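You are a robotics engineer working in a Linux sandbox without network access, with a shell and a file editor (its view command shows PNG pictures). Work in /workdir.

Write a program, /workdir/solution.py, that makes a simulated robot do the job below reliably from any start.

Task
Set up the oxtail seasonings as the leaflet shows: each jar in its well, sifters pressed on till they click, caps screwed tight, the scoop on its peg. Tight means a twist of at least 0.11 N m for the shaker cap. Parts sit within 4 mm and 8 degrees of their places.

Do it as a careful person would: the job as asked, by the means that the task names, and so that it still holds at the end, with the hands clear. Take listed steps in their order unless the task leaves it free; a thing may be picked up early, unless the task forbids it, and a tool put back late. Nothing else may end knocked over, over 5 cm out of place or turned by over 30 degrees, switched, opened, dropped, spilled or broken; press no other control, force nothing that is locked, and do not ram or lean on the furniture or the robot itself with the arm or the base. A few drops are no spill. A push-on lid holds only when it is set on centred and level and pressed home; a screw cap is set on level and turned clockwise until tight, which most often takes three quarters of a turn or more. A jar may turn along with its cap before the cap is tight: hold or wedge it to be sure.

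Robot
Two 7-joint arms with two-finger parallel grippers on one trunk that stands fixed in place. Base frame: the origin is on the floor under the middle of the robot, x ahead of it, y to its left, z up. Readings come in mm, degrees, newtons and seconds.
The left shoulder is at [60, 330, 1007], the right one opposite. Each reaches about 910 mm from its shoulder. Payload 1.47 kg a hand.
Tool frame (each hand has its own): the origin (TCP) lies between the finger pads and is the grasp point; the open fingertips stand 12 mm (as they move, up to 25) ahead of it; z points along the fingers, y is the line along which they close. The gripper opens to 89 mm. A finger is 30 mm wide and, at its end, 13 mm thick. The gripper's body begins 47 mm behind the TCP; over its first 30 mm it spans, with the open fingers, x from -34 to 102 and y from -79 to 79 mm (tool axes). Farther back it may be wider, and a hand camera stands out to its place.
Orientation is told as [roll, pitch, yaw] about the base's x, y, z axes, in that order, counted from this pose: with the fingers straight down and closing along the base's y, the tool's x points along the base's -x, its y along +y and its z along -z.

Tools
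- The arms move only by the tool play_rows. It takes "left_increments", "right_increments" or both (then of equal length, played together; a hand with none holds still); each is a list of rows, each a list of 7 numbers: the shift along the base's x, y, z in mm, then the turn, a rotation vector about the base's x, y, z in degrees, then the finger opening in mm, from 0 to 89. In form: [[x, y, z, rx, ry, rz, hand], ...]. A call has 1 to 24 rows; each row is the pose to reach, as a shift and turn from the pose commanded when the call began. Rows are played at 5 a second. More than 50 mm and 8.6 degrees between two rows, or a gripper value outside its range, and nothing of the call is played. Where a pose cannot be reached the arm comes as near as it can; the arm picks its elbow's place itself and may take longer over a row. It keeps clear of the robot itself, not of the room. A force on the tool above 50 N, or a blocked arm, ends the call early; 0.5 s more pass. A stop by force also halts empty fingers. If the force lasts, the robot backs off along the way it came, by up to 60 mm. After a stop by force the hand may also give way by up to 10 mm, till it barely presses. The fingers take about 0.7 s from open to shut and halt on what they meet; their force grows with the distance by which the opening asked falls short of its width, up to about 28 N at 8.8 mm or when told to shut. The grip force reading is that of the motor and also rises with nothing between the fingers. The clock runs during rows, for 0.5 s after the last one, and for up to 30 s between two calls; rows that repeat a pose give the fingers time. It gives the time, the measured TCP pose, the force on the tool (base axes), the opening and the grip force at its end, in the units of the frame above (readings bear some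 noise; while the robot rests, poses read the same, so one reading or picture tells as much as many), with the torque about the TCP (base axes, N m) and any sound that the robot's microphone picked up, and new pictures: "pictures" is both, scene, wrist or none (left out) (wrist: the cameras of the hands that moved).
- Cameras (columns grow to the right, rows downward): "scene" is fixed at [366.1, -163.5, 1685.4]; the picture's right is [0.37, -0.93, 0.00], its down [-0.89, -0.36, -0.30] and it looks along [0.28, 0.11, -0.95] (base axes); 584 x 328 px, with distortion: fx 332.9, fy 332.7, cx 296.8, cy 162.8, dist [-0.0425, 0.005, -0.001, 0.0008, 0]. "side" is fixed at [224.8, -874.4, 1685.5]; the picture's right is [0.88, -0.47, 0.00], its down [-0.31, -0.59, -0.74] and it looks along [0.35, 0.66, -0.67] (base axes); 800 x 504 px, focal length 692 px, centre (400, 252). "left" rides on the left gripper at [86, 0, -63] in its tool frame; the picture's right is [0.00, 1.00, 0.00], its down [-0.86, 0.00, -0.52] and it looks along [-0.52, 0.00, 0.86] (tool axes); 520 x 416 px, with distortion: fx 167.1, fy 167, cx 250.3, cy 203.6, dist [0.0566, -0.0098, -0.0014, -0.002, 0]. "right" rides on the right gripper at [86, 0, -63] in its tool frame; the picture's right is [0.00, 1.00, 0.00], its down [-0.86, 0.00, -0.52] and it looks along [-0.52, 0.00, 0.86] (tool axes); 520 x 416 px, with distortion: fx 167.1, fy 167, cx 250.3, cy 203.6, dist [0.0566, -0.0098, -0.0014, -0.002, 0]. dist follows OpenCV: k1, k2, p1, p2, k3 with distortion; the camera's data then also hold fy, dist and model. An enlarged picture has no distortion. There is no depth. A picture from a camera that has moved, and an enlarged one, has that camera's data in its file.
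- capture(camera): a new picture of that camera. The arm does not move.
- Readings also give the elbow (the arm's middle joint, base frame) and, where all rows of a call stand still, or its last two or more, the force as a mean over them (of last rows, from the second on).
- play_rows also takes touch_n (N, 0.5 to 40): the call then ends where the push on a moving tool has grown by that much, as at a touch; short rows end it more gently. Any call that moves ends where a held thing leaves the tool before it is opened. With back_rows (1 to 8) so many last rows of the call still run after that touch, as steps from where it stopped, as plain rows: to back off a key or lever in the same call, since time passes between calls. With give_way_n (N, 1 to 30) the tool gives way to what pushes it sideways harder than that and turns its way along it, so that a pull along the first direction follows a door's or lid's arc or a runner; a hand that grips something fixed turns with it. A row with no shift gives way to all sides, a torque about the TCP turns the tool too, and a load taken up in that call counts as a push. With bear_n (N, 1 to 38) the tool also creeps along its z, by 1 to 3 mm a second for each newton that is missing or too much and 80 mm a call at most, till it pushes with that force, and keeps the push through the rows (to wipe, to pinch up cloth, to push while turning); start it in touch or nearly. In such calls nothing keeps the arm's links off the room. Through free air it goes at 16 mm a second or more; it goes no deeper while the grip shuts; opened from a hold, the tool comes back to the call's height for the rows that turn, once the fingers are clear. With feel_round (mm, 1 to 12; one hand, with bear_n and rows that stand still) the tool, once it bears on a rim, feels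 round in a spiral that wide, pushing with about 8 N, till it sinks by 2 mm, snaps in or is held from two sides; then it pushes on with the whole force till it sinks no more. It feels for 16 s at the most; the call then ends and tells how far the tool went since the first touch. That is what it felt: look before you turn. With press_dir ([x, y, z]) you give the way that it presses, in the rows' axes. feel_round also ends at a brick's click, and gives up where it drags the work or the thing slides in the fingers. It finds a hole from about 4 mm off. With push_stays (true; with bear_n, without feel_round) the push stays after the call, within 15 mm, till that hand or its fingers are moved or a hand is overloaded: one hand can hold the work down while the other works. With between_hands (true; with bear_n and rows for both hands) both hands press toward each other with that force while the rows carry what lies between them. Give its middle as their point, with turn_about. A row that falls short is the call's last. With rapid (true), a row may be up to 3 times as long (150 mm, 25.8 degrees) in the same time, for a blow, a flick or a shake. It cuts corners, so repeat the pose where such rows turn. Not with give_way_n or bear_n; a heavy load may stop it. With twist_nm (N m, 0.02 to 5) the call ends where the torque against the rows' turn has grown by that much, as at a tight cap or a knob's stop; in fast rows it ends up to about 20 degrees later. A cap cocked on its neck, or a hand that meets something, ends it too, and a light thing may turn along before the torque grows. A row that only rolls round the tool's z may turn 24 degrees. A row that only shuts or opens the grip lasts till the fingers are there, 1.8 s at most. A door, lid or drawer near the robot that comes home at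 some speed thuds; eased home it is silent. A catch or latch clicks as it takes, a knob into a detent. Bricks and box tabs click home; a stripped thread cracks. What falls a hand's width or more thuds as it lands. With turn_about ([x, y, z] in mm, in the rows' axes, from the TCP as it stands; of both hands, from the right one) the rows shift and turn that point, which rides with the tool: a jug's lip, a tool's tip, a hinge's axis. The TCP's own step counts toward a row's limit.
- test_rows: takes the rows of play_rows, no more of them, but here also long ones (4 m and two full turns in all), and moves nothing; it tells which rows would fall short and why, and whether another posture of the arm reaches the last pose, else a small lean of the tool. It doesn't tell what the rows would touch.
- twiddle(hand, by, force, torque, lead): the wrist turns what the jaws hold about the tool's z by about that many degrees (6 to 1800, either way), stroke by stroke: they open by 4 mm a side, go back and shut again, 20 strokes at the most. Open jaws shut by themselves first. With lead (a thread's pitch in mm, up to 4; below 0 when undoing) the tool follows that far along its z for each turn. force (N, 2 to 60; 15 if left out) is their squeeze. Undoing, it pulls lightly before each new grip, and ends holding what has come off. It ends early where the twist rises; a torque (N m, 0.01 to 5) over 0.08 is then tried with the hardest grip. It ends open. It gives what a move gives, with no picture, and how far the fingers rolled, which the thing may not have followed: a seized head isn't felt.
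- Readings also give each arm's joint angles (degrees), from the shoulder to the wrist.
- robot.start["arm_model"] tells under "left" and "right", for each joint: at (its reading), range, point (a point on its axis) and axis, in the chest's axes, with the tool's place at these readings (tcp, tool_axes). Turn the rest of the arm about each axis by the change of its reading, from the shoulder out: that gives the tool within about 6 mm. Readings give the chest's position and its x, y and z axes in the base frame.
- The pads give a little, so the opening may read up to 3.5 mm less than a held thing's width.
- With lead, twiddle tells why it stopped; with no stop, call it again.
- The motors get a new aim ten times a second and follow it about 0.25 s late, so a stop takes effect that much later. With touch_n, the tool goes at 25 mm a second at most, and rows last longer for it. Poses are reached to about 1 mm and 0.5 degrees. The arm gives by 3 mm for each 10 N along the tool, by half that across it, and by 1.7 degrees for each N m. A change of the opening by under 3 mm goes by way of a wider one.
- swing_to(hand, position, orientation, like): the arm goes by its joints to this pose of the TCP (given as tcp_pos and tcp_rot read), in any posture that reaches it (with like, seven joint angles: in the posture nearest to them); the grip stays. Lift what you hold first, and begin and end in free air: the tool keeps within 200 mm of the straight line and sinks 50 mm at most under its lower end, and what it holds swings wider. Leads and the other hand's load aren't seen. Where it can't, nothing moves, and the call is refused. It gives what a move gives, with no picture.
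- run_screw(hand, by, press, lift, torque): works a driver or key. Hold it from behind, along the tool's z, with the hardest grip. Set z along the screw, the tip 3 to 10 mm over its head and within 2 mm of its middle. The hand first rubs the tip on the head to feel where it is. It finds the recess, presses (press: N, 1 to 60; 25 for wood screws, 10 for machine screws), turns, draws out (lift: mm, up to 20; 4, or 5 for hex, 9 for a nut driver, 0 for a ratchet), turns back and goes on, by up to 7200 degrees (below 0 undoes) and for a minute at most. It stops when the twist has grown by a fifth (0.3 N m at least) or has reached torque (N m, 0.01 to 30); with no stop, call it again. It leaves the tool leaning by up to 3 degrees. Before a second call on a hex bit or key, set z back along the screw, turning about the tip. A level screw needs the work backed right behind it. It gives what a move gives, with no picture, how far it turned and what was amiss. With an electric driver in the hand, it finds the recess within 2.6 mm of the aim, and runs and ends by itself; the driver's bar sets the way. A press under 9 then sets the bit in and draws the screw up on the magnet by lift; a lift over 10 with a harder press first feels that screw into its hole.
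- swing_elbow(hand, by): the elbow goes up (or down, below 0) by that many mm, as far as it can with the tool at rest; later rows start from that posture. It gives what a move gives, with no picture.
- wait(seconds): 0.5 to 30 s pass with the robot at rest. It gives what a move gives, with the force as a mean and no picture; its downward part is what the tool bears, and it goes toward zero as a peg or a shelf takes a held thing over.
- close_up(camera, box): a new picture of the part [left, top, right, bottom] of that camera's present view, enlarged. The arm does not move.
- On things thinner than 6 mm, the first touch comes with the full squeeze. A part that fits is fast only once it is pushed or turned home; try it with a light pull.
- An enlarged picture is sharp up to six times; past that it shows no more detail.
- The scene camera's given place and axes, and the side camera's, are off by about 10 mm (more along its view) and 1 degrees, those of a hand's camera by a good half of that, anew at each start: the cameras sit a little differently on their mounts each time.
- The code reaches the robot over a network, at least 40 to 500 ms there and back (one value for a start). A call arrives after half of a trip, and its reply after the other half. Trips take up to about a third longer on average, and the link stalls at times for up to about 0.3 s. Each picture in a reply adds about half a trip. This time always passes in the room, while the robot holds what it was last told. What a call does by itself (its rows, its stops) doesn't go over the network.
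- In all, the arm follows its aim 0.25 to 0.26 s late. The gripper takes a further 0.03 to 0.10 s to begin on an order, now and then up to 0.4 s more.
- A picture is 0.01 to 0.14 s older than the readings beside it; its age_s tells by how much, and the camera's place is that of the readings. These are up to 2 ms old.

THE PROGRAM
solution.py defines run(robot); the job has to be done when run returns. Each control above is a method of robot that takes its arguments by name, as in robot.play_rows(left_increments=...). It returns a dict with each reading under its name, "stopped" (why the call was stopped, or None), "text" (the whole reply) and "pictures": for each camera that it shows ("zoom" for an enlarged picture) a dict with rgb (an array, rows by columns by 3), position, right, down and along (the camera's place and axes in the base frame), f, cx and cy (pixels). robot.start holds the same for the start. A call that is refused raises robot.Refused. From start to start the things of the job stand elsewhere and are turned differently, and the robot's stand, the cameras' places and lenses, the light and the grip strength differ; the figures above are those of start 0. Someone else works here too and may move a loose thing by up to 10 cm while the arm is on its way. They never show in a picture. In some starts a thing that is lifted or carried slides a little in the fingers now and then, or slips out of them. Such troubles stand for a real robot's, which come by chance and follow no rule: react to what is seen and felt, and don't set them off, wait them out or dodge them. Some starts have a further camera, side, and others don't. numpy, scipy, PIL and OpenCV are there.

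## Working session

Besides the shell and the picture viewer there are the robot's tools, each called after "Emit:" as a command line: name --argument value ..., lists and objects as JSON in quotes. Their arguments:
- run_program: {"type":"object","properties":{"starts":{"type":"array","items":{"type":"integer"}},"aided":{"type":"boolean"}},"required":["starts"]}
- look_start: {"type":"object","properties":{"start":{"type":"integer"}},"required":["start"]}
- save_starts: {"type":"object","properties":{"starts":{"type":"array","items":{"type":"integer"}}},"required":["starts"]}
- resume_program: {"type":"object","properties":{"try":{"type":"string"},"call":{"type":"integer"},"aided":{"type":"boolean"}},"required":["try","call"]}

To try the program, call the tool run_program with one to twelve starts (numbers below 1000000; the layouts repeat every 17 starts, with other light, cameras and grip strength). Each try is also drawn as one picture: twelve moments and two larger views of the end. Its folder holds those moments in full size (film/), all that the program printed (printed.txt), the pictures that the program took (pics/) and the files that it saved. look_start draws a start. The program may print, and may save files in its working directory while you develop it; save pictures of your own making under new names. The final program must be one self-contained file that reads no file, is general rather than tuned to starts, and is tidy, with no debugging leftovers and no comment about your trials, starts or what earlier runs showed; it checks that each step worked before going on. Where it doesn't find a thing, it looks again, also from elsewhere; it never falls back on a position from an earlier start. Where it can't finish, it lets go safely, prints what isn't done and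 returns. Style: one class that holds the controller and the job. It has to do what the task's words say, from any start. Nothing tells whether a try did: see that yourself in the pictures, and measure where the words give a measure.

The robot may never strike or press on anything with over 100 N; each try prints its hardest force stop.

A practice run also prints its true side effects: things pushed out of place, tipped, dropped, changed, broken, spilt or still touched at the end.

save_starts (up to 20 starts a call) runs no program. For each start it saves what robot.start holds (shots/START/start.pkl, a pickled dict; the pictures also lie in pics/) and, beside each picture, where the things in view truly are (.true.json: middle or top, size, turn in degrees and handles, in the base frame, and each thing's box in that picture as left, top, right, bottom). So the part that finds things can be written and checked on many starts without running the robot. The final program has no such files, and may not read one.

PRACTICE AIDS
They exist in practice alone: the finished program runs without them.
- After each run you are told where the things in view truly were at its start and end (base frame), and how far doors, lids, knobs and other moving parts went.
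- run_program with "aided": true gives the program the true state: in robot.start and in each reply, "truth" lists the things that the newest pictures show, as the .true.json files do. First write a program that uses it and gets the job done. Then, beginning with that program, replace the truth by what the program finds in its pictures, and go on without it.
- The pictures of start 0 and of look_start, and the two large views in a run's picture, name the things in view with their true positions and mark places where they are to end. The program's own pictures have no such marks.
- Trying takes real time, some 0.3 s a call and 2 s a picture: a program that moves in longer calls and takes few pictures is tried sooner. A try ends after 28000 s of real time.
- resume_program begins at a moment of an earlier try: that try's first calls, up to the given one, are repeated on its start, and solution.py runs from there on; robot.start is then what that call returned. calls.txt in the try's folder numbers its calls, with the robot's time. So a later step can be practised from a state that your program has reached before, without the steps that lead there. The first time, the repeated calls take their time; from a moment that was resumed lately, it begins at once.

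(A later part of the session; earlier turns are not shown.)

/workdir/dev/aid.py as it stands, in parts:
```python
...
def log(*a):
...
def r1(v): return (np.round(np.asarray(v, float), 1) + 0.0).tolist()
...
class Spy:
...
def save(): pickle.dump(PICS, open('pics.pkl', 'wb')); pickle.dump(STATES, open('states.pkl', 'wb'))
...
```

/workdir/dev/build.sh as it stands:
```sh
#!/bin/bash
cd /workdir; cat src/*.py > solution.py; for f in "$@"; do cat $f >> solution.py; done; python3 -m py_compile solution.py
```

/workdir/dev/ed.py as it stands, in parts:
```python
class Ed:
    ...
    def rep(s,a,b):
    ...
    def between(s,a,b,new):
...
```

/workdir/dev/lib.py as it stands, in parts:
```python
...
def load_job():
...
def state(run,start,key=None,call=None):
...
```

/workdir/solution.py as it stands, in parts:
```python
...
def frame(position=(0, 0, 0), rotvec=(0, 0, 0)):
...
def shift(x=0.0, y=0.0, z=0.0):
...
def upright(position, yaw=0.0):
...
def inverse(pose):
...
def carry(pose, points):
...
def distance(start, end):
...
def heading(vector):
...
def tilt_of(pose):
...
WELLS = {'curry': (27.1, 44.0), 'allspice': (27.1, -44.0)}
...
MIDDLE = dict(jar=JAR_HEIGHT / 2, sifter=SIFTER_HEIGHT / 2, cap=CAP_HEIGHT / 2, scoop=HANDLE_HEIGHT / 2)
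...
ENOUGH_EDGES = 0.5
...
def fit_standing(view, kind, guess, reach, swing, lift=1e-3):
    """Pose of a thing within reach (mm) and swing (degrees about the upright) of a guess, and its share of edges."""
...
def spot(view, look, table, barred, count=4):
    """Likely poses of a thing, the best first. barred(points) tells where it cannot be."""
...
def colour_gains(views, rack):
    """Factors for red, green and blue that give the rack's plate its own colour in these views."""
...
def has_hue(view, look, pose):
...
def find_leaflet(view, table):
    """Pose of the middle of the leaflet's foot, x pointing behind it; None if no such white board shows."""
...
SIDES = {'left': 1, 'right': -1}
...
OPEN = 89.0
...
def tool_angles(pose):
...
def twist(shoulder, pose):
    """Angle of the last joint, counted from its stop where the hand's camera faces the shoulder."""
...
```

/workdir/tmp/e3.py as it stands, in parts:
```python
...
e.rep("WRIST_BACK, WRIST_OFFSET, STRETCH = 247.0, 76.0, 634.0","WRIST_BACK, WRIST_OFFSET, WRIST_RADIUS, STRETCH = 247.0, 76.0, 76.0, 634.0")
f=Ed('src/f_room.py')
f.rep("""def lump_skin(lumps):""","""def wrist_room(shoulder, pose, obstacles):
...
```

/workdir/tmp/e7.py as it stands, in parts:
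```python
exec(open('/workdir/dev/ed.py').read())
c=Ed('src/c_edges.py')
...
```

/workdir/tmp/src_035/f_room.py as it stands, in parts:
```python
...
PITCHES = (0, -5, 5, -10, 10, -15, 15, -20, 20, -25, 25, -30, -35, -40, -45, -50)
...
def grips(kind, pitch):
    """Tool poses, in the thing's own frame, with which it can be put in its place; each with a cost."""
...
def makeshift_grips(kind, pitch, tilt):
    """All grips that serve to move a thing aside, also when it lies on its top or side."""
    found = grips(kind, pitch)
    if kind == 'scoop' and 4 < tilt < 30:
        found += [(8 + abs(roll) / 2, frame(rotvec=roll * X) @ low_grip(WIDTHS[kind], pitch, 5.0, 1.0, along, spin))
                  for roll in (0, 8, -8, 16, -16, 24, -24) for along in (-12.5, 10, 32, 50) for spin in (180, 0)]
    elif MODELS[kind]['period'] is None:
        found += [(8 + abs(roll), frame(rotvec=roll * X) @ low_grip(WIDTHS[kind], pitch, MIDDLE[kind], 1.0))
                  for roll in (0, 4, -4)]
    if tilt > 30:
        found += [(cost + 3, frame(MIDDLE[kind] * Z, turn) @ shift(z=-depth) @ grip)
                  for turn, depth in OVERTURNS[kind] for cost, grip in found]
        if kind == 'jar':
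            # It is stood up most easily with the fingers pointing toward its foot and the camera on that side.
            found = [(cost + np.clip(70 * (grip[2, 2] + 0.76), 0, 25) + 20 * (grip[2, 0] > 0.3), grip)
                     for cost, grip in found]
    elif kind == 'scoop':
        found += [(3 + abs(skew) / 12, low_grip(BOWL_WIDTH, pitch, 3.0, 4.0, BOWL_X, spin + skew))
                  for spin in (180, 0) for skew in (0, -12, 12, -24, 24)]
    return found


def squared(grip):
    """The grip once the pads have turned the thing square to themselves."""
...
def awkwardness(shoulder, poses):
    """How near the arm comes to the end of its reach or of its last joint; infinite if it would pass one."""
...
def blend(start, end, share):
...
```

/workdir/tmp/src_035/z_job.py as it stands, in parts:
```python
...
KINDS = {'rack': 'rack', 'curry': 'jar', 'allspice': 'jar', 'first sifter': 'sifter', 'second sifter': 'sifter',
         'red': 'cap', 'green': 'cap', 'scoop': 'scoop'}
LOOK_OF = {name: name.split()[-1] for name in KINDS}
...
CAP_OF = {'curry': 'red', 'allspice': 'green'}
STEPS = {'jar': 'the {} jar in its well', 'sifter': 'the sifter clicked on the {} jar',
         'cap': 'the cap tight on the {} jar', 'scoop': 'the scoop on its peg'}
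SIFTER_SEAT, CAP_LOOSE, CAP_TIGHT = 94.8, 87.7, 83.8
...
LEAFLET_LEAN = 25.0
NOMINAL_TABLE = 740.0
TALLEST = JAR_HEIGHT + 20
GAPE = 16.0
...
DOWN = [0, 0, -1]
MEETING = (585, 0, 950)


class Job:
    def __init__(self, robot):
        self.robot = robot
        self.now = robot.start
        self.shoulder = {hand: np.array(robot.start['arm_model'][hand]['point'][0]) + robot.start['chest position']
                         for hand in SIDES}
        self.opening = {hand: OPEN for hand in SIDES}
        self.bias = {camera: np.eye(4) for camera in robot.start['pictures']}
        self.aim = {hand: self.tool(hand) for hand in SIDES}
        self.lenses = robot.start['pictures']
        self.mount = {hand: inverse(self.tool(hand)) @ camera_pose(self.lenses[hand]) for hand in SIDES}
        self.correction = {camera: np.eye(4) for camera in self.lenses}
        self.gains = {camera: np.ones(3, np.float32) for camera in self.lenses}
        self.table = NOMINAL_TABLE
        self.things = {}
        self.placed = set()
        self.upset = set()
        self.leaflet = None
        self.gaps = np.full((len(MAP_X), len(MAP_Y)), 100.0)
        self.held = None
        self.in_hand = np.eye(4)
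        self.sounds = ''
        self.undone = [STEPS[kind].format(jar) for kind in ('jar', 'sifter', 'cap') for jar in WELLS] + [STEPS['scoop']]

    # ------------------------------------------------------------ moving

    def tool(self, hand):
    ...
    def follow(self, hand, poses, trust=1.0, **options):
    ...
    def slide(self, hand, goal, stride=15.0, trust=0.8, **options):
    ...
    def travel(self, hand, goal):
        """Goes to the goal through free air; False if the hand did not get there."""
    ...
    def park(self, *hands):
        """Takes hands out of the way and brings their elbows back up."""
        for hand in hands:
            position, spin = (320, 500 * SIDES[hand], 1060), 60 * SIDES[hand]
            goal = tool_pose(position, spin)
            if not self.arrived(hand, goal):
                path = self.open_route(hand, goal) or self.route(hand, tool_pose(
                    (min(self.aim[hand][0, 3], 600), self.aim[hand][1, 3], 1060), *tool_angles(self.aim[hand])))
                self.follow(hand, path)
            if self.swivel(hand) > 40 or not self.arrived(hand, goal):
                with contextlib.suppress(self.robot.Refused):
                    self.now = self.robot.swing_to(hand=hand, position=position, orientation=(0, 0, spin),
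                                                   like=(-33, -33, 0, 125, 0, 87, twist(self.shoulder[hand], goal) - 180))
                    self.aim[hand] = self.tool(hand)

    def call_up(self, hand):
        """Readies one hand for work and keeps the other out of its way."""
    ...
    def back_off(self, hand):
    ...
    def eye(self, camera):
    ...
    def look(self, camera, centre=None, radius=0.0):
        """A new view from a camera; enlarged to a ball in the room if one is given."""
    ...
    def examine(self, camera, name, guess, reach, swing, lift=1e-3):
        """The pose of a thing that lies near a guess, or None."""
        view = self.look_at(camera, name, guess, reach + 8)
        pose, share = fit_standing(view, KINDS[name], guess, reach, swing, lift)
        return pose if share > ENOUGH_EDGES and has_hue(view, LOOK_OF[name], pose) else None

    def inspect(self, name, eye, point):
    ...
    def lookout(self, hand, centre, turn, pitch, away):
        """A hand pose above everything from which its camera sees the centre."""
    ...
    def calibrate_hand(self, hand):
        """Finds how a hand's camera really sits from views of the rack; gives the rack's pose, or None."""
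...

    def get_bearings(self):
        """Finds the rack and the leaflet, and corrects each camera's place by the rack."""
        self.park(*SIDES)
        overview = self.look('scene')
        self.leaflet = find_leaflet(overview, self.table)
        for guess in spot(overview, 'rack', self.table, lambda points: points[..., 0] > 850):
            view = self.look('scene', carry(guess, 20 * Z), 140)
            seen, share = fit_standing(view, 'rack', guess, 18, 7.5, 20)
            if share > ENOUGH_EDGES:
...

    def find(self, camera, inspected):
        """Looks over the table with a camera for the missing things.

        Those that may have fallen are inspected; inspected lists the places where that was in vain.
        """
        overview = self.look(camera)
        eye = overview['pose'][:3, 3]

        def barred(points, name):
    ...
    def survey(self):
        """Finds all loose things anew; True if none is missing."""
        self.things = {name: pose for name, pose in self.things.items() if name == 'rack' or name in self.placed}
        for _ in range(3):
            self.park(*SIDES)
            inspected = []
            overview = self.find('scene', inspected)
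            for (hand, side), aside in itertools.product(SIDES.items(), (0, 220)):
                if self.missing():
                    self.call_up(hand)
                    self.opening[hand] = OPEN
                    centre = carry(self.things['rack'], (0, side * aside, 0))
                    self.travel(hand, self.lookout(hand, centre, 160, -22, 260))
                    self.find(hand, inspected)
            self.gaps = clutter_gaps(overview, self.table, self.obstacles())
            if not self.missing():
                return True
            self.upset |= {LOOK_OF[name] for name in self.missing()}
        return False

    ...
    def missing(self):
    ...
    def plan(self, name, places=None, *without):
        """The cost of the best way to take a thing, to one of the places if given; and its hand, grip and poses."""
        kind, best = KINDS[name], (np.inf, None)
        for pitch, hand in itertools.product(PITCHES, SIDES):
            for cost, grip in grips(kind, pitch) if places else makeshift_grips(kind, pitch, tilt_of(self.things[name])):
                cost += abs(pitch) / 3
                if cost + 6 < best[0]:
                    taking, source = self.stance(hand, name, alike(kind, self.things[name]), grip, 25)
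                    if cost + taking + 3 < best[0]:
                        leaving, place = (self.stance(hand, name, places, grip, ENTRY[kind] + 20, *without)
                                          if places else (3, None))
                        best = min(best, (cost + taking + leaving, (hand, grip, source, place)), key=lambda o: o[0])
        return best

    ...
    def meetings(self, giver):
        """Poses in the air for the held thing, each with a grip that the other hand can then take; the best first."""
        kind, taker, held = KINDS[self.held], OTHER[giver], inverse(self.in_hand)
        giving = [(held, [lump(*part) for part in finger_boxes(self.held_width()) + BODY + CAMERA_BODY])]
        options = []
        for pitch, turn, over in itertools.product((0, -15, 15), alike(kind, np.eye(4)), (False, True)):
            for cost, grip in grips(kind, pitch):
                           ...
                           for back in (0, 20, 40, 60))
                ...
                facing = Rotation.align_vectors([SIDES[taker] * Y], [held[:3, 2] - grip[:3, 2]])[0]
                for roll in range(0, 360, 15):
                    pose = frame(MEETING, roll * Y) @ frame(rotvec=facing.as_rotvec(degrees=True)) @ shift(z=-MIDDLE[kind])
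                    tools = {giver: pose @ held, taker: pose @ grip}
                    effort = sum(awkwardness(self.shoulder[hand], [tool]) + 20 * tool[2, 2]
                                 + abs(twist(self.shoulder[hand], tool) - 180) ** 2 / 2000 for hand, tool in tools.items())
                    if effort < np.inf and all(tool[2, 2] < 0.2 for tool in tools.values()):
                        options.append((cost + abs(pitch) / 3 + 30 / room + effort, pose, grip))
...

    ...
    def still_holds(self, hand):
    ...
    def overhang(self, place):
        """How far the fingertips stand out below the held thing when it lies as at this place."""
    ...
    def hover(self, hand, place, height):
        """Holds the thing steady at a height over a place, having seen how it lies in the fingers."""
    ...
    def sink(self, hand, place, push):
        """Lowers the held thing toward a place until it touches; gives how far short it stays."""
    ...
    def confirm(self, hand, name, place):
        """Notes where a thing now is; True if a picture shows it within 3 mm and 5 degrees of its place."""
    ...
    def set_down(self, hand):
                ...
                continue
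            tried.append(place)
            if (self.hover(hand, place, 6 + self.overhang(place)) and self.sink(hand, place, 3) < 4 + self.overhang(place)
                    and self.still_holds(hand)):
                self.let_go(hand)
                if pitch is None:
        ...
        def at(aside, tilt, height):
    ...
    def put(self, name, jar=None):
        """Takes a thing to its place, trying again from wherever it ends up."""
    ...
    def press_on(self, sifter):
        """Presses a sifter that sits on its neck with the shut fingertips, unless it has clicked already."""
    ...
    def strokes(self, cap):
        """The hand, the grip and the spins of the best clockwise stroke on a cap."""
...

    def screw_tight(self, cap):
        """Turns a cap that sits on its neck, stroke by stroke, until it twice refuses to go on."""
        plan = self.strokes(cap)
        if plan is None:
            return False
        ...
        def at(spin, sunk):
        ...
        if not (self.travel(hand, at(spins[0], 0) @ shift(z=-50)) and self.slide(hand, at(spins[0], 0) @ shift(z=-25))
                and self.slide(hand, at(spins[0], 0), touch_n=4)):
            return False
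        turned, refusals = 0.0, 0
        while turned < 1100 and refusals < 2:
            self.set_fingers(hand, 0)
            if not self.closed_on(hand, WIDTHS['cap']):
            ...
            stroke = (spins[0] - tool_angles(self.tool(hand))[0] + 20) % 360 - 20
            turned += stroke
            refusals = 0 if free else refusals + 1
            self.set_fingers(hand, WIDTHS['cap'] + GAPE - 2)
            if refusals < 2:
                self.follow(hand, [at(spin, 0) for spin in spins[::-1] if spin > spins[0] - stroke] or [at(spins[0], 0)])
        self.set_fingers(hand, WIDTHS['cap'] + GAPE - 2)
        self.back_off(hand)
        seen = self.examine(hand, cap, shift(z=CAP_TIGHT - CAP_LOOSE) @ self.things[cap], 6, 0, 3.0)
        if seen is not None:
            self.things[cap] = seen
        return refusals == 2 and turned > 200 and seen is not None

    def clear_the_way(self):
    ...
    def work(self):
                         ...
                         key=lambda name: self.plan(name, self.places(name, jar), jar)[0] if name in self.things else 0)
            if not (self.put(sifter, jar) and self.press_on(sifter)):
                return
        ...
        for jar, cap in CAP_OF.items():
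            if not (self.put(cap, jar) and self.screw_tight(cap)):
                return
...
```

```bash
cd /workdir; cat dev/lib.py dev/show.py dev/l.sh dev/ed.py; df -h /workdir | tail -1; du -sh runs; nproc
```

```text
import glob,pickle,sys,json
for f in sorted(glob.glob('/workdir/src/[a-y]_*.py')): exec(compile(open(f).read(),f,'exec'))
np.set_printoptions(precision=2,suppress=True,linewidth=170)
def draw(view,model,pose,im=None,k=2,col=(0,255,0)):
    if im is None: im=cv2.resize(view['rgb'].astype(np.uint8)[:,:,::-1],None,fx=k,fy=k,interpolation=cv2.INTER_CUBIC)
    p,_=visible_edges(view,model,pose)
    for u in project(view,carry(pose,p)): cv2.circle(im,tuple(np.round(((u+.5)*k-.5)*8).astype(int)),8,col,-1,cv2.LINE_AA,3)
    return im
def tile(ims,n,name,size=None):
    h=max(i.shape[0] for i in ims); w=max(i.shape[1] for i in ims)
    out=np.zeros((h*((len(ims)+n-1)//n),w*n,3),np.uint8)
    for k,i in enumerate(ims): out[k//n*h:k//n*h+i.shape[0],k%n*w:k%n*w+i.shape[1]]=i
    if size: out=cv2.resize(out,None,fx=size,fy=size,interpolation=cv2.INTER_AREA)
    cv2.imwrite('/workdir/tmp/'+name+'.png',out)
def pics(run,start='*'):
    A=pickle.load(open(sorted(glob.glob(f'/workdir/runs/{run}_start{start}/pics.pkl'))[-1],'rb'))
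    for a in A:
        if 'jpg' in a['pic']: a['pic']['rgb']=cv2.imdecode(a['pic']['jpg'],1)
    return A
def review(a):
    v=make_view(dict(rgb=a['pic']['rgb'],f=a['f'][0],fy=a['f'][1],cx=a['centre'][0]+.5,cy=a['centre'][1]+.5),a['pose'],a['screens']); v['tool']=a.get('tool'); return v
class Fake:
    def __init__(s,n): s.start=pickle.load(open(f'/workdir/shots/{n}/start.pkl','rb'))
def load_job():
    import os,time
    g=globals(); exec(compile(open('/workdir/src/z_job.py').read(),'z_job','exec'),g)
    exec(compile(open('/workdir/dev/aid.py').read().replace("open('log.txt', 'w')","sys.stdout"),'aid','exec'),g)
def state(run,start,key=None,call=None):
    S=pickle.load(open(sorted(glob.glob(f'/workdir/runs/{run}_start{start}/states.pkl'))[-1],'rb'))
    k=[k for k in S if k[0]==key and (call is None or k[1]==call)][0]
    j=Job(Fake(int(start)%17 if int(start)>56 else int(start))); j.__dict__.update(S[k][0]); return j,S[k][1]
exec(open('/workdir/dev/lib.py').read())
A=pics(sys.argv[1],sys.argv[2]); ims=[]
for i in sys.argv[3].split(','):
    a=A[int(i)]; im=a['pic']['rgb'][:,:,::-1].copy()
    if 'fit' in a and len(sys.argv)<6:
        K={'curry':'jar','allspice':'jar','red':'cap','green':'cap','scoop':'scoop'}.get(a['name'],'sifter')
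        im=draw(review(a),MODELS[K],a['fit'],k=1)
    ims.append(im)
tile(ims,min(3,len(ims)),'a',float(sys.argv[4]) if len(sys.argv)>4 else 0.8)
#!/bin/bash
# l.sh RUN START FROM_CALL LINES : compact log from a call on
f=$(ls -d /workdir/runs/$1_start$2 | tail -1)
sed -n "/[#@]$3\b/,\$p" $f/log.txt | head -$4 | sed -E "s/ j\[[^]]*\]//; s/ T\[[^]]*\]//; s/the force on the tool changed by as much/TOUCH/; s/\{'touch_n': ([0-9]+)\}/t\1/; s/\{'bear_n': ([0-9]+)[^}]*\}/bear\1/; s/\.0\b//g" | cut -c1-210
class Ed:
    def __init__(s,p): s.p='/workdir/'+p; s.s=open(s.p).read()
    def rep(s,a,b):
        assert s.s.count(a)==1,(s.s.count(a),a); s.s=s.s.replace(a,b); s.save()
    def between(s,a,b,new):
        i=s.s.index(a); j=s.s.index(b,i); s.s=s.s[:i]+new+s.s[j:]; s.save()
    def save(s): open(s.p,'w').write(s.s)
/dev/vda        252G  5.3G   76G   7% /
3.6G	runs
2
```

```bash
cd /workdir; grep -n "examine\|>take\|>survey" runs/035_start146/log.txt | sed -n 8,32p | cut -c1-170; grep -n "examine\|>take\|>survey" runs/035_start141/log.txt | sed -n 1,14p | cut -c1-170; python3 dev/show.py 035 146 24,25,26 0.8; grep -h "examine" runs/03[135]_start*/log.txt | awk '{k=$3" "$4; if($3!="scene")k="hand "$4; s=($4=="first"||$4=="second")?$6:$5; print k,s}' | sort | awk '{k=$1" "$2; a[k]=a[k]" "$3; n[k]++} END{for(k in a){split(a[k],v," "); print k,n[k],v[1],v[2],v[3],v[4],v[5],v[6],v[7],v[8],"p10",v[int(n[k]/10)+1],"med",v[int(n[k]/2)]}}' | sort
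```

```text
29:  p19 examine scene allspice 0.79 moved [7.9,2.7,0.0]  
31:>take curry left [155.0,-5.0,-0.0] [0.0,0.0,68.0] @53
34:  p20 examine left curry 0.75 moved [-0.8,0.1,0.0]  
36:  p21 examine left curry 0.82 moved [-0.1,0.0,0.0]  
55:  p23 examine left curry 0.87 moved [-0.2,-0.5,0.0]  
57:>take allspice left [168.0,-25.0,-0.0] [0.0,0.0,68.0] @74
59:  p24 examine left allspice 0.50 moved [-0.1,-0.2,0.0]  REJECTED
61:>survey @77
64:  p26 examine scene red 1.00 moved [2.6,-3.8,0.0]  
65:  p27 examine scene green 0.90 moved [2.3,-1.5,0.0]  
66:  p28 examine scene first sifter 1.00 moved [0.2,0.6,0.0]  
67:  p29 examine scene second sifter 1.00 moved [1.8,-2.6,0.0]  
68:  p30 examine scene scoop 0.92 moved [1.4,-0.3,0.0]  
69:  p31 examine scene allspice 0.79 moved [7.9,-0.6,0.0]  
70:>take allspice left [168.0,-25.0,-0.0] [0.0,0.0,68.0] @87
73:  p32 examine left allspice 0.59 moved [-1.9,-0.8,0.0]  
75:  p33 examine left allspice 0.56 moved [0.4,0.1,0.0]  
95:  p35 examine left allspice 0.68 moved [-0.5,-0.9,0.0]  
97:>take first sifter left [60.0,-5.0,0.0] [2.1,0.0,26.6] @109
99:  p36 examine left first sifter 0.96 moved [0.7,-0.4,0.0]  
101:  p37 examine left first sifter 1.00 moved [0.0,-0.1,0.0]  
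123:  p39 examine left first sifter 0.99 moved [-0.1,0.3,0.0]  
126:>take second sifter right [90.0,-15.0,0.0] [-0.8,0.0,28.4] @131
132:  p40 examine right second sifter 1.00 moved [0.4,-1.2,0.0]  
134:  p41 examine right second sifter 1.00 moved [-0.1,0.1,0.0]  
21:>survey @44
22:  p13 examine scene red 1.00 moved [1.0,2.1,0.0]  
23:  p14 examine scene green 0.96 moved [0.9,1.8,0.0]  
24:  p15 examine scene curry 0.85 moved [-2.7,-6.5,0.0]  
25:  p16 examine scene first sifter 1.00 moved [1.7,1.3,0.0]  
26:  p17 examine scene second sifter 1.00 moved [0.3,0.8,0.0]  
27:  p18 examine scene scoop 0.86 moved [1.8,0.9,0.0]  
28:  p19 examine scene allspice 0.38 moved [5.5,19.5,0.0]  REJECTED
29:  p20 examine scene allspice 0.88 moved [12.6,6.7,0.0]  
31:>take allspice left [-154.0,-30.0,-0.0] [0.0,0.0,68.0] @53
34:  p21 examine left allspice 0.79 moved [-0.9,-1.0,0.0]  
36:  p22 examine left allspice 0.84 moved [-0.1,-0.1,0.0]  
57:  p24 examine left allspice 0.79 moved [0.4,1.2,0.0]  
59:>take curry left [150.0,-0.0,-0.0] [0.0,0.0,68.0] @75
hand allspice 117 0.47 0.47 0.47 0.48 0.50 0.51 0.54 0.54 p10 0.57 med 0.78
hand curry 104 0.36 0.52 0.55 0.68 0.69 0.70 0.71 0.72 p10 0.74 med 0.84
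hand first 117 0.91 0.93 0.93 0.94 0.96 0.96 0.96 0.96 p10 0.97 med 1.00
hand green 128 0.66 0.69 0.69 0.72 0.72 0.75 0.76 0.76 p10 0.78 med 0.87
hand red 135 0.00 0.04 0.10 0.16 0.64 0.66 0.67 0.68 p10 0.71 med 0.84
hand scoop 183 0.50 0.50 0.50 0.50 0.50 0.50 0.50 0.52 p10 0.71 med 0.84
hand second 101 0.00 0.93 0.94 0.94 0.95 0.96 0.96 0.96 p10 0.96 med 1.00
scene allspice 40 0.38 0.69 0.72 0.73 0.74 0.74 0.74 0.74 p10 0.74 med 0.79
scene curry 36 0.67 0.69 0.71 0.72 0.74 0.76 0.77 0.77 p10 0.72 med 0.81
scene first 52 0.88 0.89 0.89 0.90 0.90 0.92 0.92 0.94 p10 0.92 med 0.97
scene green 63 0.79 0.81 0.81 0.82 0.82 0.82 0.82 0.82 p10 0.82 med 0.88
scene red 62 0.77 0.77 0.81 0.81 0.82 0.83 0.84 0.84 p10 0.84 med 0.92
scene scoop 56 0.55 0.62 0.62 0.62 0.62 0.65 0.74 0.75 p10 0.65 med 0.92
scene second 53 0.92 0.95 0.96 0.96 0.96 0.96 0.97 0.97 p10 0.96 med 0.99
```

View /workdir/tmp/a.png

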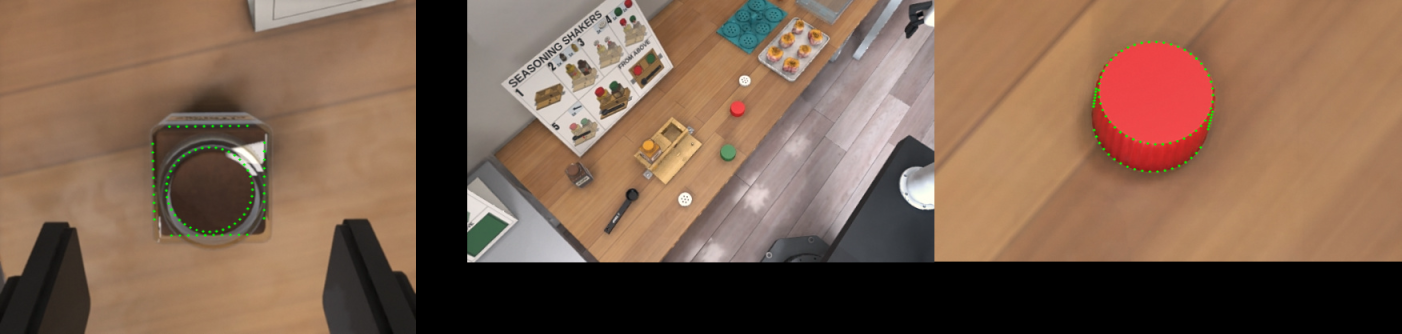

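```bash
cd /workdir; grep "examine" runs/0[23]*_start*/log.txt | grep -E " 0\.(2[0-9]|3[0-9]|4[0-9]|5[0-4]) moved" | grep -v "033_start126" | cut -c6-130 | head -60; grep "examine" runs/033_start126/log.txt | grep -E " 0\.5[0-4] moved" | head -3
```

```text
025_start1/log.txt:  p37 examine left first sifter 0.52 moved [-1.1,-0.1,0.0] off[0.5,0.0,-3.5] yaw0 tilt0/20 
025_start5/log.txt:  p23 examine left allspice 0.51 moved [0.0,-0.2,0.0] off[0.7,-0.4,-0.8] yaw3 tilt0/0 
026_start9/log.txt:  p69 examine left scoop 0.50 moved [-0.2,-3.8,0.0] off[0.8,-1.8,-0.4] yaw0 tilt0/0 
027_start107/log.txt:  p19 examine scene allspice 0.37 moved [17.4,23.9,0.0]  REJECTED
027_start109/log.txt:  p28 examine left allspice 0.54 moved [-3.1,-2.1,0.0]  
030_start2/log.txt:  p58 examine right red 0.30 moved [-1.3,-0.3,23.0] off[-1.0,0.2,1.2] yaw-0 tilt180/0 
030_start2/log.txt:  p59 examine right red 0.36 moved [-1.0,-0.1,23.0] off[-1.0,0.3,1.2] yaw-0 tilt180/0 
030_start2/log.txt:  p68 examine left red 0.33 moved [-1.2,-0.1,23.0] off[-0.6,0.3,0.7] yaw-0 tilt180/0 
030_start2/log.txt:  p69 examine left red 0.39 moved [-1.0,-0.4,23.0] off[-0.8,0.3,0.7] yaw-0 tilt180/0 
030_start2/log.txt:  p71 examine left red 0.34 moved [-1.6,-0.3,23.0] off[-1.6,0.6,-0.3] yaw-0 tilt180/0 
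030_start2/log.txt:  p72 examine left red 0.49 moved [1.2,0.2,23.7] off[0.7,1.7,0.5] yaw-0 tilt180/0 
030_start2/log.txt:  p73 examine left green 0.53 moved [0.8,-0.2,23.0] off[1.1,0.4,1.1] yaw-0 tilt180/0 
030_start2/log.txt:  p74 examine left green 0.51 moved [0.7,0.0,23.0] off[1.0,0.8,1.1] yaw-0 tilt180/0 
030_start2/log.txt:  p76 examine left green 0.44 moved [1.0,-1.1,23.0] off[0.4,-0.2,-0.3] yaw0 tilt180/0 
030_start2/log.txt:  p77 examine left green 0.54 moved [-2.1,-1.3,17.4] off[-1.6,-1.0,-5.8] yaw0 tilt180/0 
030_start4/log.txt:  p76 examine right red 0.51 moved [1.3,1.1,23.0] off[0.3,1.1,0.3] yaw0 tilt180/0 
030_start4/log.txt:  p77 examine left red 0.48 moved [-0.5,-0.1,23.0] off[-0.2,0.1,0.3] yaw0 tilt180/0 
030_start4/log.txt:  p78 examine left red 0.51 moved [-0.4,-0.6,23.0] off[-0.2,0.3,0.3] yaw0 tilt180/0 
030_start4/log.txt:  p80 examine left red 0.42 moved [0.4,-0.1,23.0] off[-0.1,0.3,-0.3] yaw0 tilt180/0 
030_start4/log.txt:  p81 examine left red 0.49 moved [0.1,-0.5,23.7] off[1.6,0.9,0.5] yaw0 tilt180/0 
030_start4/log.txt:  p82 examine left green 0.35 moved [-1.1,0.5,23.0] off[-0.8,0.7,-0.1] yaw-0 tilt180/0 
030_start4/log.txt:  p83 examine left green 0.52 moved [0.4,-0.5,23.0] off[0.5,0.1,-0.1] yaw-0 tilt180/0 
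030_start4/log.txt:  p85 examine left green 0.36 moved [-0.9,2.4,23.0] off[-1.0,2.1,-0.3] yaw0 tilt180/0 
030_start4/log.txt:  p86 examine left green 0.46 moved [0.3,-0.7,23.9] off[0.8,1.5,0.7] yaw0 tilt180/0 
030_start6/log.txt:  p50 examine right second sifter 0.53 moved [-0.2,-2.9,8.5] off[-0.2,-0.8,-0.3] yaw-0 tilt161/22 
030_start6/log.txt:  p54 examine right first sifter 0.53 moved [-0.3,-0.3,9.0] off[-1.0,-1.2,-0.2] yaw0 tilt180/0 
031_start117/log.txt:  p21 examine left curry 0.52 moved [0.2,0.3,0.0]  
031_start117/log.txt:  p74 examine left scoop 0.53 moved [0.5,0.2,0.0]  
031_start120/log.txt:  p504 examine left scoop 0.50 moved [-3.2,4.8,0.0]  REJECTED
031_start120/log.txt:  p544 examine left scoop 0.50 moved [-3.8,7.2,0.0]  REJECTED
031_start120/log.txt:  p581 examine left scoop 0.50 moved [-3.6,7.2,0.0]  REJECTED
031_start120/log.txt:  p622 examine left scoop 0.52 moved [0.0,-1.1,0.0]  
031_start120/log.txt:  p659 examine left scoop 0.50 moved [-3.4,1.2,0.0]  REJECTED
031_start120/log.txt:  p699 examine left scoop 0.50 moved [-3.6,7.2,0.0]  REJECTED
031_start120/log.txt:  p736 examine left scoop 0.50 moved [8.1,7.2,0.0]  REJECTED
031_start120/log.txt:  p838 examine left scoop 0.50 moved [-3.7,8.4,0.0]  REJECTED
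033_start129/log.txt:  p24 examine left allspice 0.47 moved [-0.7,0.0,0.0]  REJECTED
033_start129/log.txt:  p32 examine left allspice 0.54 moved [0.8,0.3,0.0]  
033_start130/log.txt:  p131 examine left curry 0.36 moved [-10.1,13.3,0.0]  REJECTED
035_start141/log.txt:  p19 examine scene allspice 0.38 moved [5.5,19.5,0.0]  REJECTED
035_start142/log.txt:  p30 examine left allspice 0.54 moved [0.1,-0.2,0.0]  
035_start146/log.txt:  p24 examine left allspice 0.50 moved [-0.1,-0.2,0.0]  REJECTED
  p42 examine left allspice 0.51 moved [-0.2,-1.2,0.0]  
```

```bash
cd /workdir; cat dev/drop3.py; python3 dev/sum.py 034 | cut -c1-600; ls tmp | head -50
```

```text
import random
class Topple(Aid):
    """Practice only: tips each jar over once on its way, lets the real program recover, and ends after the jars."""
    chosen = None
    def hover(self, hand, place, height):
        if self.chosen is None:
            random.seed(int(abs(self.things['rack'][1, 3]) * 1000) + SEED)
            self.chosen = set(random.sample(list(WELLS), COUNT))
        if self.held in self.chosen and height > 8:
            self.chosen.discard(self.held)
            goal = within_reach(self.shoulder[hand], self.holding_at(shift(z=height + 22) @ place))
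            path = self.open_route(hand, goal)
            k = random.randrange(len(path) // 4, len(path))
            self.follow(hand, path[:k + 1])
            a = random.uniform(0, 6.28)
            self.slide(hand, shift(z=15) @ nudged(self.aim[hand], (0, 0, 0, 28 * np.cos(a), 28 * np.sin(a), 0)))
            log('DROP', self.held, 'from', np.round(carry(inverse(self.things['rack']), (self.tool(hand) @ self.in_hand)[:3, 3])).tolist())
            self.set_fingers(hand, OPEN)
            self.slide(hand, shift(z=70) @ self.aim[hand], trust=1.0)
            self.set_fingers(hand, 0)
            return self.still_holds(hand) and False
        return super().hover(hand, place, height)
    def put(self, name, jar=None):
        return KINDS[name] == 'jar' and super().put(name, jar)
    def clear_the_way(self):
        return list(WELLS)[::random.choice((1, -1))]
SEED, COUNT = 0, 2
def run(robot):
    try: Topple(Spy(robot)).run()
    finally: save()
CUT[:] = 380, 1000
== 1 Error('practice cut off')
                                                       ^^^^^^^^^^^^^^^^^^^^^^^^^^^^^^^^^^^^^^
RuntimeError: practice cut off
  [curry None@53] ! 146s #66 l n7  at[..(row 3: the arm is stretched; short by 2.0 mm and 4.0 degrees); DROP curry from [4.0,37.0,72.0]; ! 149s #68 l n7  at[..(row 1: the arm is stretched; short by 6.0 mm and 0.0 degrees); ! 152s #70 l n5  at[..(row 2: the arm is stretched; short by 14.0 mm and 0.0 degrees); <seat False; >survey
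  [curry@89] >put_aside; p33 left curry 0.79 REJ; <take False; >survey
  [curry@115] >put_aside; p45 left curry 0.79 REJ; <take False; >survey
  [curry@141] >put_aside; p57 left curry 0.79 REJ; <take False; >survey
  [curry@271] >put_aside; p101 left curry 0.75 REJ; <take False; >survey
  [curry@297] >put_aside; p113 left curry 0.77 REJ; <take False; >survey
== 2 Error('practice cut off')
                                                       ^^^^^^^^^^^^^^^^^^^^^^^^^^^^^^^^^^^^^^
RuntimeError: practice cut off
  [curry None@54] DROP curry from [59.0,47.0,85.0]; <seat False; >survey
== 3 cked on the curry jar; the sifter clicked on the allspice jar; the cap tight on the curry jar; the cap tight on the allspice jar; the scoop on its peg
  [allspice None@52] DROP allspice from [57.0,-22.0,85.0]; <seat False; >survey
  [allspice@87] >put_aside; <put_aside False; <put False
== 5 cked on the curry jar; the sifter clicked on the allspice jar; the cap tight on the curry jar; the cap tight on the allspice jar; the scoop on its peg
  [allspice None@52] DROP allspice from [52.0,-61.0,85.0]; <seat False; >survey
  [allspice@89] >put_aside; >set_down; p34 held 1.00 [4.4,0.6,-0.8] 4
  [curry None@131] ! 330s #144 l n7  at..(row 5: the arm is stretched; short by 4.0 mm and 6.0 degrees); DROP curry from [-51.0,79.0,77.0]; ! 333s #146 l n7  at..(row 2: the arm is stretched; short by 15.0 mm and 0.0 degrees); ! 336s #148 l n5  at..(row 2: the arm is stretched; short by 14.0 mm and 0.0 degrees); <seat False; >survey
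  [curry@165] >put_aside; >set_down; >feel_in
== 7 cked on the curry jar; the sifter clicked on the allspice jar; the cap tight on the curry jar; the cap tight on the allspice jar; the scoop on its peg
  [allspice None@55] DROP allspice from [66.0,108.0,86.0]; <seat False; >survey
  [allspice@93] >put_aside; >set_down; p34 held 0.98 [4.8,-1.1,-2.2] 5; <confirm False
  [curry None@146] DROP curry from [-84.0,147.0,45.0]; <seat False; >survey
  [curry@183] >put_aside; p53 right curry 0.91 REJ; <take False; >survey
  [curry@209] >put_aside; p63 right curry 0.89 REJ; <take False; >survey
  [curry@234] >put_aside; p73 right curry 0.89 REJ; <take False; >survey
  [curry@260] >put_aside; p83 right curry 0.91 REJ; <take False; >survey
  [curry@285] >put_aside; p93 right curry 0.88 REJ; <take False; >survey
  [curry@311] >put_aside; p103 right curry 0.86 REJ; <take False; >survey
  [curry@336] >put_aside; p113 right curry 0.89 REJ; <take False; <put False
== 9 cked on the curry jar; the sifter clicked on the allspice jar; the cap tight on the curry jar; the cap tight on the allspice jar; the scoop on its peg
  [allspice None@53] DROP allspice from [-83.0,116.0,56.0]; ! 155s #71 r n5  at[..(row 3: the arm is stretched; short by 14.0 mm and 0.0 degrees); <seat False; >survey
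  [curry None@115] ! 302s #131 l n7  at..(row 5: the arm is stretched; short by 5.0 mm and 8.0 degrees); DROP curry from [8.0,65.0,76.0]; ! 305s #133 l n7  at..(row 2: the arm is stretched; short by 14.0 mm and 0.0 degrees); ! 309s #135 l n5  at..(row 2: the arm is stretched; short by 14.0 mm and 0.0 degrees); <seat False; >survey; p59 held 0.48 [0.0,0.0,0.0] 0; >feel_in
H0.pkl
HG.pkl
P0.pkl
a.png
b.png
e1.py
e2.py
e3.py
e4.py
e5.py
e6.py
e7.py
fit0.pkl
fit1.pkl
fit10.pkl
fit11.pkl
fit12.pkl
fit13.pkl
fit14.pkl
fit15.pkl
fit16.pkl
fit2.pkl
fit3.pkl
fit4.pkl
fit5.pkl
fit6.pkl
fit7.pkl
fit8.pkl
fit9.pkl
held.pkl
held_c.pkl
jm.py
m0.png
m1.png
racks.pkl
sc.png
src_035
t.py
```

```bash
cd /workdir; cat > tmp/e8.py <<'EOF'
exec(open('/workdir/dev/ed.py').read())
e=Ed('src/z_job.py')
e.rep('''        return pose if share > ENOUGH_EDGES and has_hue(view, LOOK_OF[name], pose) else None
''','''        # A jar shows few edges from straight above, so fewer will do where it stands as expected.
        expected = KINDS[name] == 'jar' and distance(pose, guess) < 3
        return pose if share > ENOUGH_EDGES - 0.1 * expected and has_hue(view, LOOK_OF[name], pose) else None
''')
e.between('    def get_bearings(self):','    def find(self','''    def sight_rack(self, camera):
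        """An enlarged view of the rack from a camera and the rack's pose in it; None if it does not show."""
        guesses = spot(self.look(camera), 'rack', self.table, lambda points: points[..., 0] > 850)
        for guess in guesses + [pose for name, pose in self.things.items() if name == 'rack']:
            view = self.look(camera, carry(guess, 20 * Z), 140)
            seen, share = fit_standing(view, 'rack', guess, 18, 7.5, 20)
            if share > ENOUGH_EDGES:
                return view, seen
        return None

    def overlook(self, middle):
        """Brings one hand after the other to places from which it sees the table round a middle; yields it there."""
        for (hand, side), aside in itertools.product(SIDES.items(), (0, 220)):
            self.call_up(hand)
            self.opening[hand] = OPEN
            self.travel(hand, self.lookout(hand, middle + side * aside * Y, 160, -22, 260))
            yield hand

    def get_bearings(self):
        """Finds the rack and the leaflet, and corrects each camera's place by the rack."""
        self.park(*SIDES)
        overview = self.look('scene')
        self.leaflet = find_leaflet(overview, self.table)
        from_above = self.sight_rack('scene')
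        sighting = from_above or next(filter(None, map(self.sight_rack, self.overlook(TABLE_MIDDLE))), None)
        if sighting is None:
            return False
        self.things['rack'] = upright((*sighting[1][:2, 3], self.table), heading(sighting[1][:3, 0]))
        racks = {}
        for hand in list(SIDES) * 2:
            if hand not in racks:
                self.call_up(hand)
                rack = self.calibrate_hand(hand)
                if rack is not None:
                    self.things['rack'] = racks[hand] = rack
        self.park(*SIDES)
        if len(racks) < len(SIDES):
            return False
        rack = self.things['rack'] = blend(*racks.values(), 0.5)
        for hand in SIDES:
            self.bias[hand] = frame(rack[:3, 3] - racks[hand][:3, 3])
            self.aim[hand] = self.tool(hand)
        self.table = rack[2, 3]
        for view, seen in filter(None, [from_above or self.sight_rack('scene')]):
            self.gains['scene'] *= colour_gains([view], seen)
            self.correction['scene'] = inverse(view['pose']) @ rack @ inverse(seen) @ view['pose']
        overview['pose'] = self.eye('scene')
        self.leaflet = find_leaflet(overview, self.table)
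        return True

''')
e.rep('''            for (hand, side), aside in itertools.product(SIDES.items(), (0, 220)):
                if self.missing():
                    self.call_up(hand)
                    self.opening[hand] = OPEN
                    centre = carry(self.things['rack'], (0, side * aside, 0))
                    self.travel(hand, self.lookout(hand, centre, 160, -22, 260))
                    self.find(hand, inspected)
''','''            for hand in self.overlook(self.things['rack'][:3, 3]) if self.missing() else ():
                self.find(hand, inspected)
                if not self.missing():
                    break
''')
e.rep('''NOMINAL_TABLE = 740.0
''','''TABLE_MIDDLE = np.array([690.0, 0.0, 740.0])
''')
e.rep('self.table = NOMINAL_TABLE','self.table = TABLE_MIDDLE[2]')
e.rep('''        for view, seen in filter(None, [from_above or self.sight_rack('scene')]):
''','''        from_above = from_above or self.sight_rack('scene')
        if from_above:
            view, seen = from_above
''')
e.rep('''        turned, refusals = 0.0, 0
        while turned < 1100 and refusals < 2:''','''        limit, refusals = self.turned[cap] + 1100, 0
        while self.turned[cap] < limit and refusals < 2:''')
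e.rep('''            turned += stroke
''','''            self.turned[cap] += stroke
''')
e.rep('''                self.follow(hand, [at(spin, 0) for spin in spins[::-1] if spin > spins[0] - stroke] or [at(spins[0], 0)])
''','''                self.follow(hand, [at(spin, 0) for spin in spins[::-1] if spin > spins[0] - max(stroke, 1)])
''')
e.rep('''        seen = self.examine(hand, cap, shift(z=CAP_TIGHT - CAP_LOOSE) @ self.things[cap], 6, 0, 3.0)
        if seen is not None:
            self.things[cap] = seen
        return refusals == 2 and turned > 200 and seen is not None
''','''        seen = self.examine(hand, cap, self.things[jar] @ shift(z=CAP_TIGHT), 6, 0, 3.0)
        if seen is not None:
            self.things[cap] = seen
        return refusals == 2 and self.turned[cap] > 200 and seen is not None
''')
e.rep('def screw_tight(self, cap):','def screw_tight(self, cap, jar):')
e.rep('''                and self.slide(hand, at(spins[0], 0), touch_n=4)):
            return False
''','''                and self.slide(hand, at(spins[0], 0), touch_n=4)):
            self.back_off(hand)
            self.confirm(hand, cap, self.things[cap])
            return False
''')
e.rep('''        self.sounds = ''
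        self.undone = [STEPS[kind].format(jar) for kind in ('jar', 'sifter', 'cap') for jar in WELLS] + [STEPS['scoop']]
''','''        self.sounds = ''
        self.turned = dict.fromkeys(CAP_OF.values(), 0.0)
        self.undone = [STEPS[kind].format(jar) for kind in ('jar', 'sifter', 'cap') for jar in WELLS]
        self.undone.append(STEPS['scoop'])
''')
e.rep('''            if not (self.put(cap, jar) and self.screw_tight(cap)):''','''            if not (self.put(cap, jar) and any(self.screw_tight(cap, jar) for _ in range(3))):''')
e.rep('''            if not (self.put(sifter, jar) and self.press_on(sifter)):''','''            if not (self.put(sifter, jar) and any(self.press_on(sifter) for _ in range(2))):''')
e.rep('''        plan = self.strokes(cap)
''','''        plan = self.strokes(cap) if cap in self.things else None
''')
# long lines
e.rep('''                with contextlib.suppress(self.robot.Refused):
                    self.now = self.robot.swing_to(hand=hand, position=position, orientation=(0, 0, spin),
                                                   like=(-33, -33, 0, 125, 0, 87, twist(self.shoulder[hand], goal) - 180))
''','''                posture = (*ELBOW_UP, twist(self.shoulder[hand], goal) - 180)
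                with contextlib.suppress(self.robot.Refused):
                    self.now = self.robot.swing_to(hand=hand, position=position, orientation=(0, 0, spin), like=posture)
''')
e.rep('''MEETING = (585, 0, 950)
''','''MEETING = (585, 0, 950)
ELBOW_UP = (-33, -33, 0, 125, 0, 87)
''')
e.rep('''        kind, best = KINDS[name], (np.inf, None)
        for pitch, hand in itertools.product(PITCHES, SIDES):
            for cost, grip in grips(kind, pitch) if places else makeshift_grips(kind, pitch, tilt_of(self.things[name])):
''','''        kind, tilt, best = KINDS[name], tilt_of(self.things[name]), (np.inf, None)
        for pitch, hand in itertools.product(PITCHES, SIDES):
            for cost, grip in grips(kind, pitch) if places else makeshift_grips(kind, pitch, tilt):
''')
e.rep('''                for roll in range(0, 360, 15):
                    pose = frame(MEETING, roll * Y) @ frame(rotvec=facing.as_rotvec(degrees=True)) @ shift(z=-MIDDLE[kind])
                    tools = {giver: pose @ held, taker: pose @ grip}
                    effort = sum(awkwardness(self.shoulder[hand], [tool]) + 20 * tool[2, 2]
                                 + abs(twist(self.shoulder[hand], tool) - 180) ** 2 / 2000 for hand, tool in tools.items())
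''','''                between = frame(rotvec=facing.as_rotvec(degrees=True)) @ shift(z=-MIDDLE[kind])
                for roll in range(0, 360, 15):
                    pose = frame(MEETING, roll * Y) @ between
                    tools = {giver: pose @ held, taker: pose @ grip}
                    effort = sum(awkwardness(self.shoulder[hand], [tool]) + 20 * tool[2, 2]
                                 + (twist(self.shoulder[hand], tool) - 180) ** 2 / 2000 for hand, tool in tools.items())
''')
e.rep('''            if (self.hover(hand, place, 6 + self.overhang(place)) and self.sink(hand, place, 3) < 4 + self.overhang(place)
                    and self.still_holds(hand)):
''','''            if (self.hover(hand, place, 6 + self.overhang(place))
                    and self.sink(hand, place, 3) < 4 + self.overhang(place) and self.still_holds(hand)):
''')
e=Ed('src/f_room.py')
e.rep('''    if kind == 'scoop' and 4 < tilt < 30:
''','''    if kind == 'scoop' and 4 < tilt < 30:
''')
e.rep('''            found = [(cost + np.clip(70 * (grip[2, 2] + 0.76), 0, 25) + 20 * (grip[2, 0] > 0.3), grip)
                     for cost, grip in found]
''','''            # Leaning the hand about the jar's axis reaches farther; the pads then turn the jar square to them.
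            found = [(cost + np.clip(70 * (grip[2, 2] + 0.76), 0, 25) + 20 * (grip[2, 0] > 0.3) + 3 * abs(lean),
                      frame(rotvec=lean * Z) @ grip) for cost, grip in found for lean in (0, 9, -9, 18, -18)]
''')
EOF
python3 tmp/e8.py; dev/build.sh; awk 'length>120{print FILENAME":"FNR": "length}' solution.py; python3 -m pyflakes solution.py 2>&1 | head
cat > tmp/t.py <<'EOF'
exec(open('/workdir/dev/lib.py').read()); load_job()
import time
j,a=state('034',3,'put_aside')
print(j.things['allspice'])
t=time.time(); c,p=j.plan('allspice'); print(c,time.time()-t)
if p: print(p[0],tool_angles(p[2]@p[1]),(p[2]@p[1])[:3,3], p[1], squared(p[1]))
EOF
python3 tmp/t.py
```

```text
python3.13: No module named pyflakes
[[  0.99  -0.    -0.13 799.53]
 [ -0.13   0.01  -0.99 137.42]
 [  0.     1.     0.01 761.98]
 [  0.     0.     0.     1.  ]]
inf 0.8156070709228516
```

```bash
cd /workdir; cat > dev/blind.py <<'EOF'

class Blind(Aid):
    """Practice only: the scene camera misses the rack at first; ends after the survey."""
    missed = 0
    def sight_rack(self, camera):
        self.missed += 1
        out = None if self.missed < 2 + (self.now['left_tcp_pos'][2] > 0 and len(self.lenses) > 3) else super().sight_rack(camera)
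        log('sight', camera, out is not None and r1(out[1][:3, 3]))
        return out
    def clear_the_way(self):
        print({k: r1(v[:3, 3]) for k, v in self.things.items()})
        raise self.robot.Refused('end of practice')
def run(robot):
    try: Blind(Spy(robot)).run()
    finally: save()
EOF
dev/build.sh dev/aid.py dev/blind.py
```

```text
(no output)
```

Emit:
run_program --starts '[3,8]' --aided true

```text
start 3: the program ran to its end; ended at 104 s after 60 calls; force stops 0; side effects: none; picture: runs/036_start3/film.png
truly, at the start (base frame, mm): square curry jar middle [552.0, 228.0, 790.0], turned 135.0 degrees; square allspice jar middle [687.0, 418.0, 790.0], turned 152.0 degrees; measuring scoop middle [657.0, -22.0, 749.0], turned 128.0 degrees; sifter middle [740.0, -150.0, 744.0], turned 142.0 degrees; shaker cap middle [551.0, -10.0, 751.0], turned 32.0 degrees; sifter middle [610.0, -216.0, 744.0], turned -56.0 degrees; shaker cap middle [798.0, -22.0, 751.0], turned 99.0 degrees; large curried oxtail piece middle [586.0, -324.0, 761.0], turned 131.0 degrees; large curried oxtail piece middle [654.0, -325.0, 761.0], turned -70.0 degrees; small curried oxtail piece middle [583.0, -398.0, 761.0], turned -70.0 degrees; butcher tray middle [620.0, -400.0, 747.0], turned -90.0 degrees; large curried oxtail piece middle [654.0, -400.0, 761.0], turned -3.0 degrees
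truly, at the end (base frame, mm): square curry jar middle [552.0, 228.0, 790.0], turned 135.0 degrees; square allspice jar middle [687.0, 418.0, 790.0], turned 152.0 degrees; measuring scoop middle [657.0, -22.0, 749.0], turned 128.0 degrees; sifter middle [740.0, -150.0, 744.0], turned 142.0 degrees; shaker cap middle [551.0, -10.0, 751.0], turned 32.0 degrees; sifter middle [610.0, -216.0, 744.0], turned -56.0 degrees; shaker cap middle [798.0, -22.0, 751.0], turned 99.0 degrees; large curried oxtail piece middle [587.0, -475.0, 761.0], turned 64.0 degrees; small curried oxtail piece middle [583.0, -398.0, 761.0], turned -70.0 degrees; large curried oxtail piece middle [586.0, -324.0, 761.0], turned 131.0 degrees; butcher tray middle [620.0, -400.0, 747.0], turned -90.0 degrees
{'rack': [694.6, 160.3, 739.0], 'red': [549.1, -9.5, 739.0], 'green': [797.6, -23.6, 739.0], 'curry': [553.2, 231.0, 739.0], 'first sifter': [739.2, -153.3, 739.0], 'second sifter': [607.9, -219.2, 739.0], 'scoop': [656.5, -23.2, 739.0], 'allspice': [688.9, 419.4, 739.0]}
The robot refused a call: end of practice
Not done: the curry jar in its well; the allspice jar in its well; the sifter clicked on the curry jar; the sifter clicked on the allspice jar; the cap tight on the curry jar; the cap tight on the allspice jar; the scoop on its peg

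start 8: the program ran to its end; ended at 114 s after 62 calls; force stops 0; side effects: none; picture: runs/036_start8/film.png
truly, at the start (base frame, mm): square curry jar middle [714.0, 369.0, 790.0], turned 4.0 degrees; square allspice jar middle [719.0, 270.0, 790.0], turned -15.0 degrees; measuring scoop middle [813.0, 11.0, 749.0], turned 75.0 degrees; sifter middle [571.0, 65.0, 744.0], turned -161.0 degrees; shaker cap middle [559.0, -60.0, 751.0], turned -91.0 degrees; sifter middle [721.0, -61.0, 744.0], turned 70.0 degrees; shaker cap middle [580.0, -150.0, 751.0], turned -56.0 degrees; large curried oxtail piece middle [586.0, -374.0, 761.0], turned 131.0 degrees; pepper sauce pot middle [595.0, 740.0, 756.0], turned -90.0 degrees; large curried oxtail piece middle [654.0, -375.0, 761.0], turned -70.0 degrees
truly, at the end (base frame, mm): square curry jar middle [714.0, 369.0, 790.0], turned 4.0 degrees; square allspice jar middle [719.0, 270.0, 790.0], turned -15.0 degrees; measuring scoop middle [813.0, 11.0, 749.0], turned 75.0 degrees; sifter middle [571.0, 65.0, 744.0], turned -161.0 degrees; shaker cap middle [559.0, -60.0, 751.0], turned -91.0 degrees; sifter middle [721.0, -61.0, 744.0], turned 70.0 degrees; shaker cap middle [580.0, -150.0, 751.0], turned -56.0 degrees; large curried oxtail piece middle [587.0, -525.0, 761.0], turned 64.0 degrees; small curried oxtail piece middle [583.0, -448.0, 761.0], turned -70.0 degrees; large curried oxtail piece middle [586.0, -374.0, 761.0], turned 131.0 degrees; butcher tray middle [620.0, -450.0, 747.0], turned -90.0 degrees
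{'rack': [694.2, 109.9, 739.3], 'red': [558.7, -60.9, 739.3], 'green': [579.6, -150.5, 739.3], 'curry': [714.5, 369.0, 739.3], 'first sifter': [721.5, -61.8, 739.3], 'second sifter': [571.0, 64.6, 739.3], 'scoop': [813.6, 9.7, 739.3], 'allspice': [718.7, 269.8, 739.3]}
The robot refused a call: end of practice
Not done: the curry jar in its well; the allspice jar in its well; the sifter clicked on the curry jar; the sifter clicked on the allspice jar; the cap tight on the curry jar; the cap tight on the allspice jar; the scoop on its peg
```

```bash
cd /workdir; grep -h "^sight" runs/036_start*/log.txt; dev/build.sh dev/aid.py
```

```text
sight scene False
sight left False
sight left [689.4,173.1,739.6]
sight scene [682.4,145.3,743.2]
sight scene False
sight left False
sight left [701.2,106.9,750.1]
sight scene [702.0,127.4,748.4]
```

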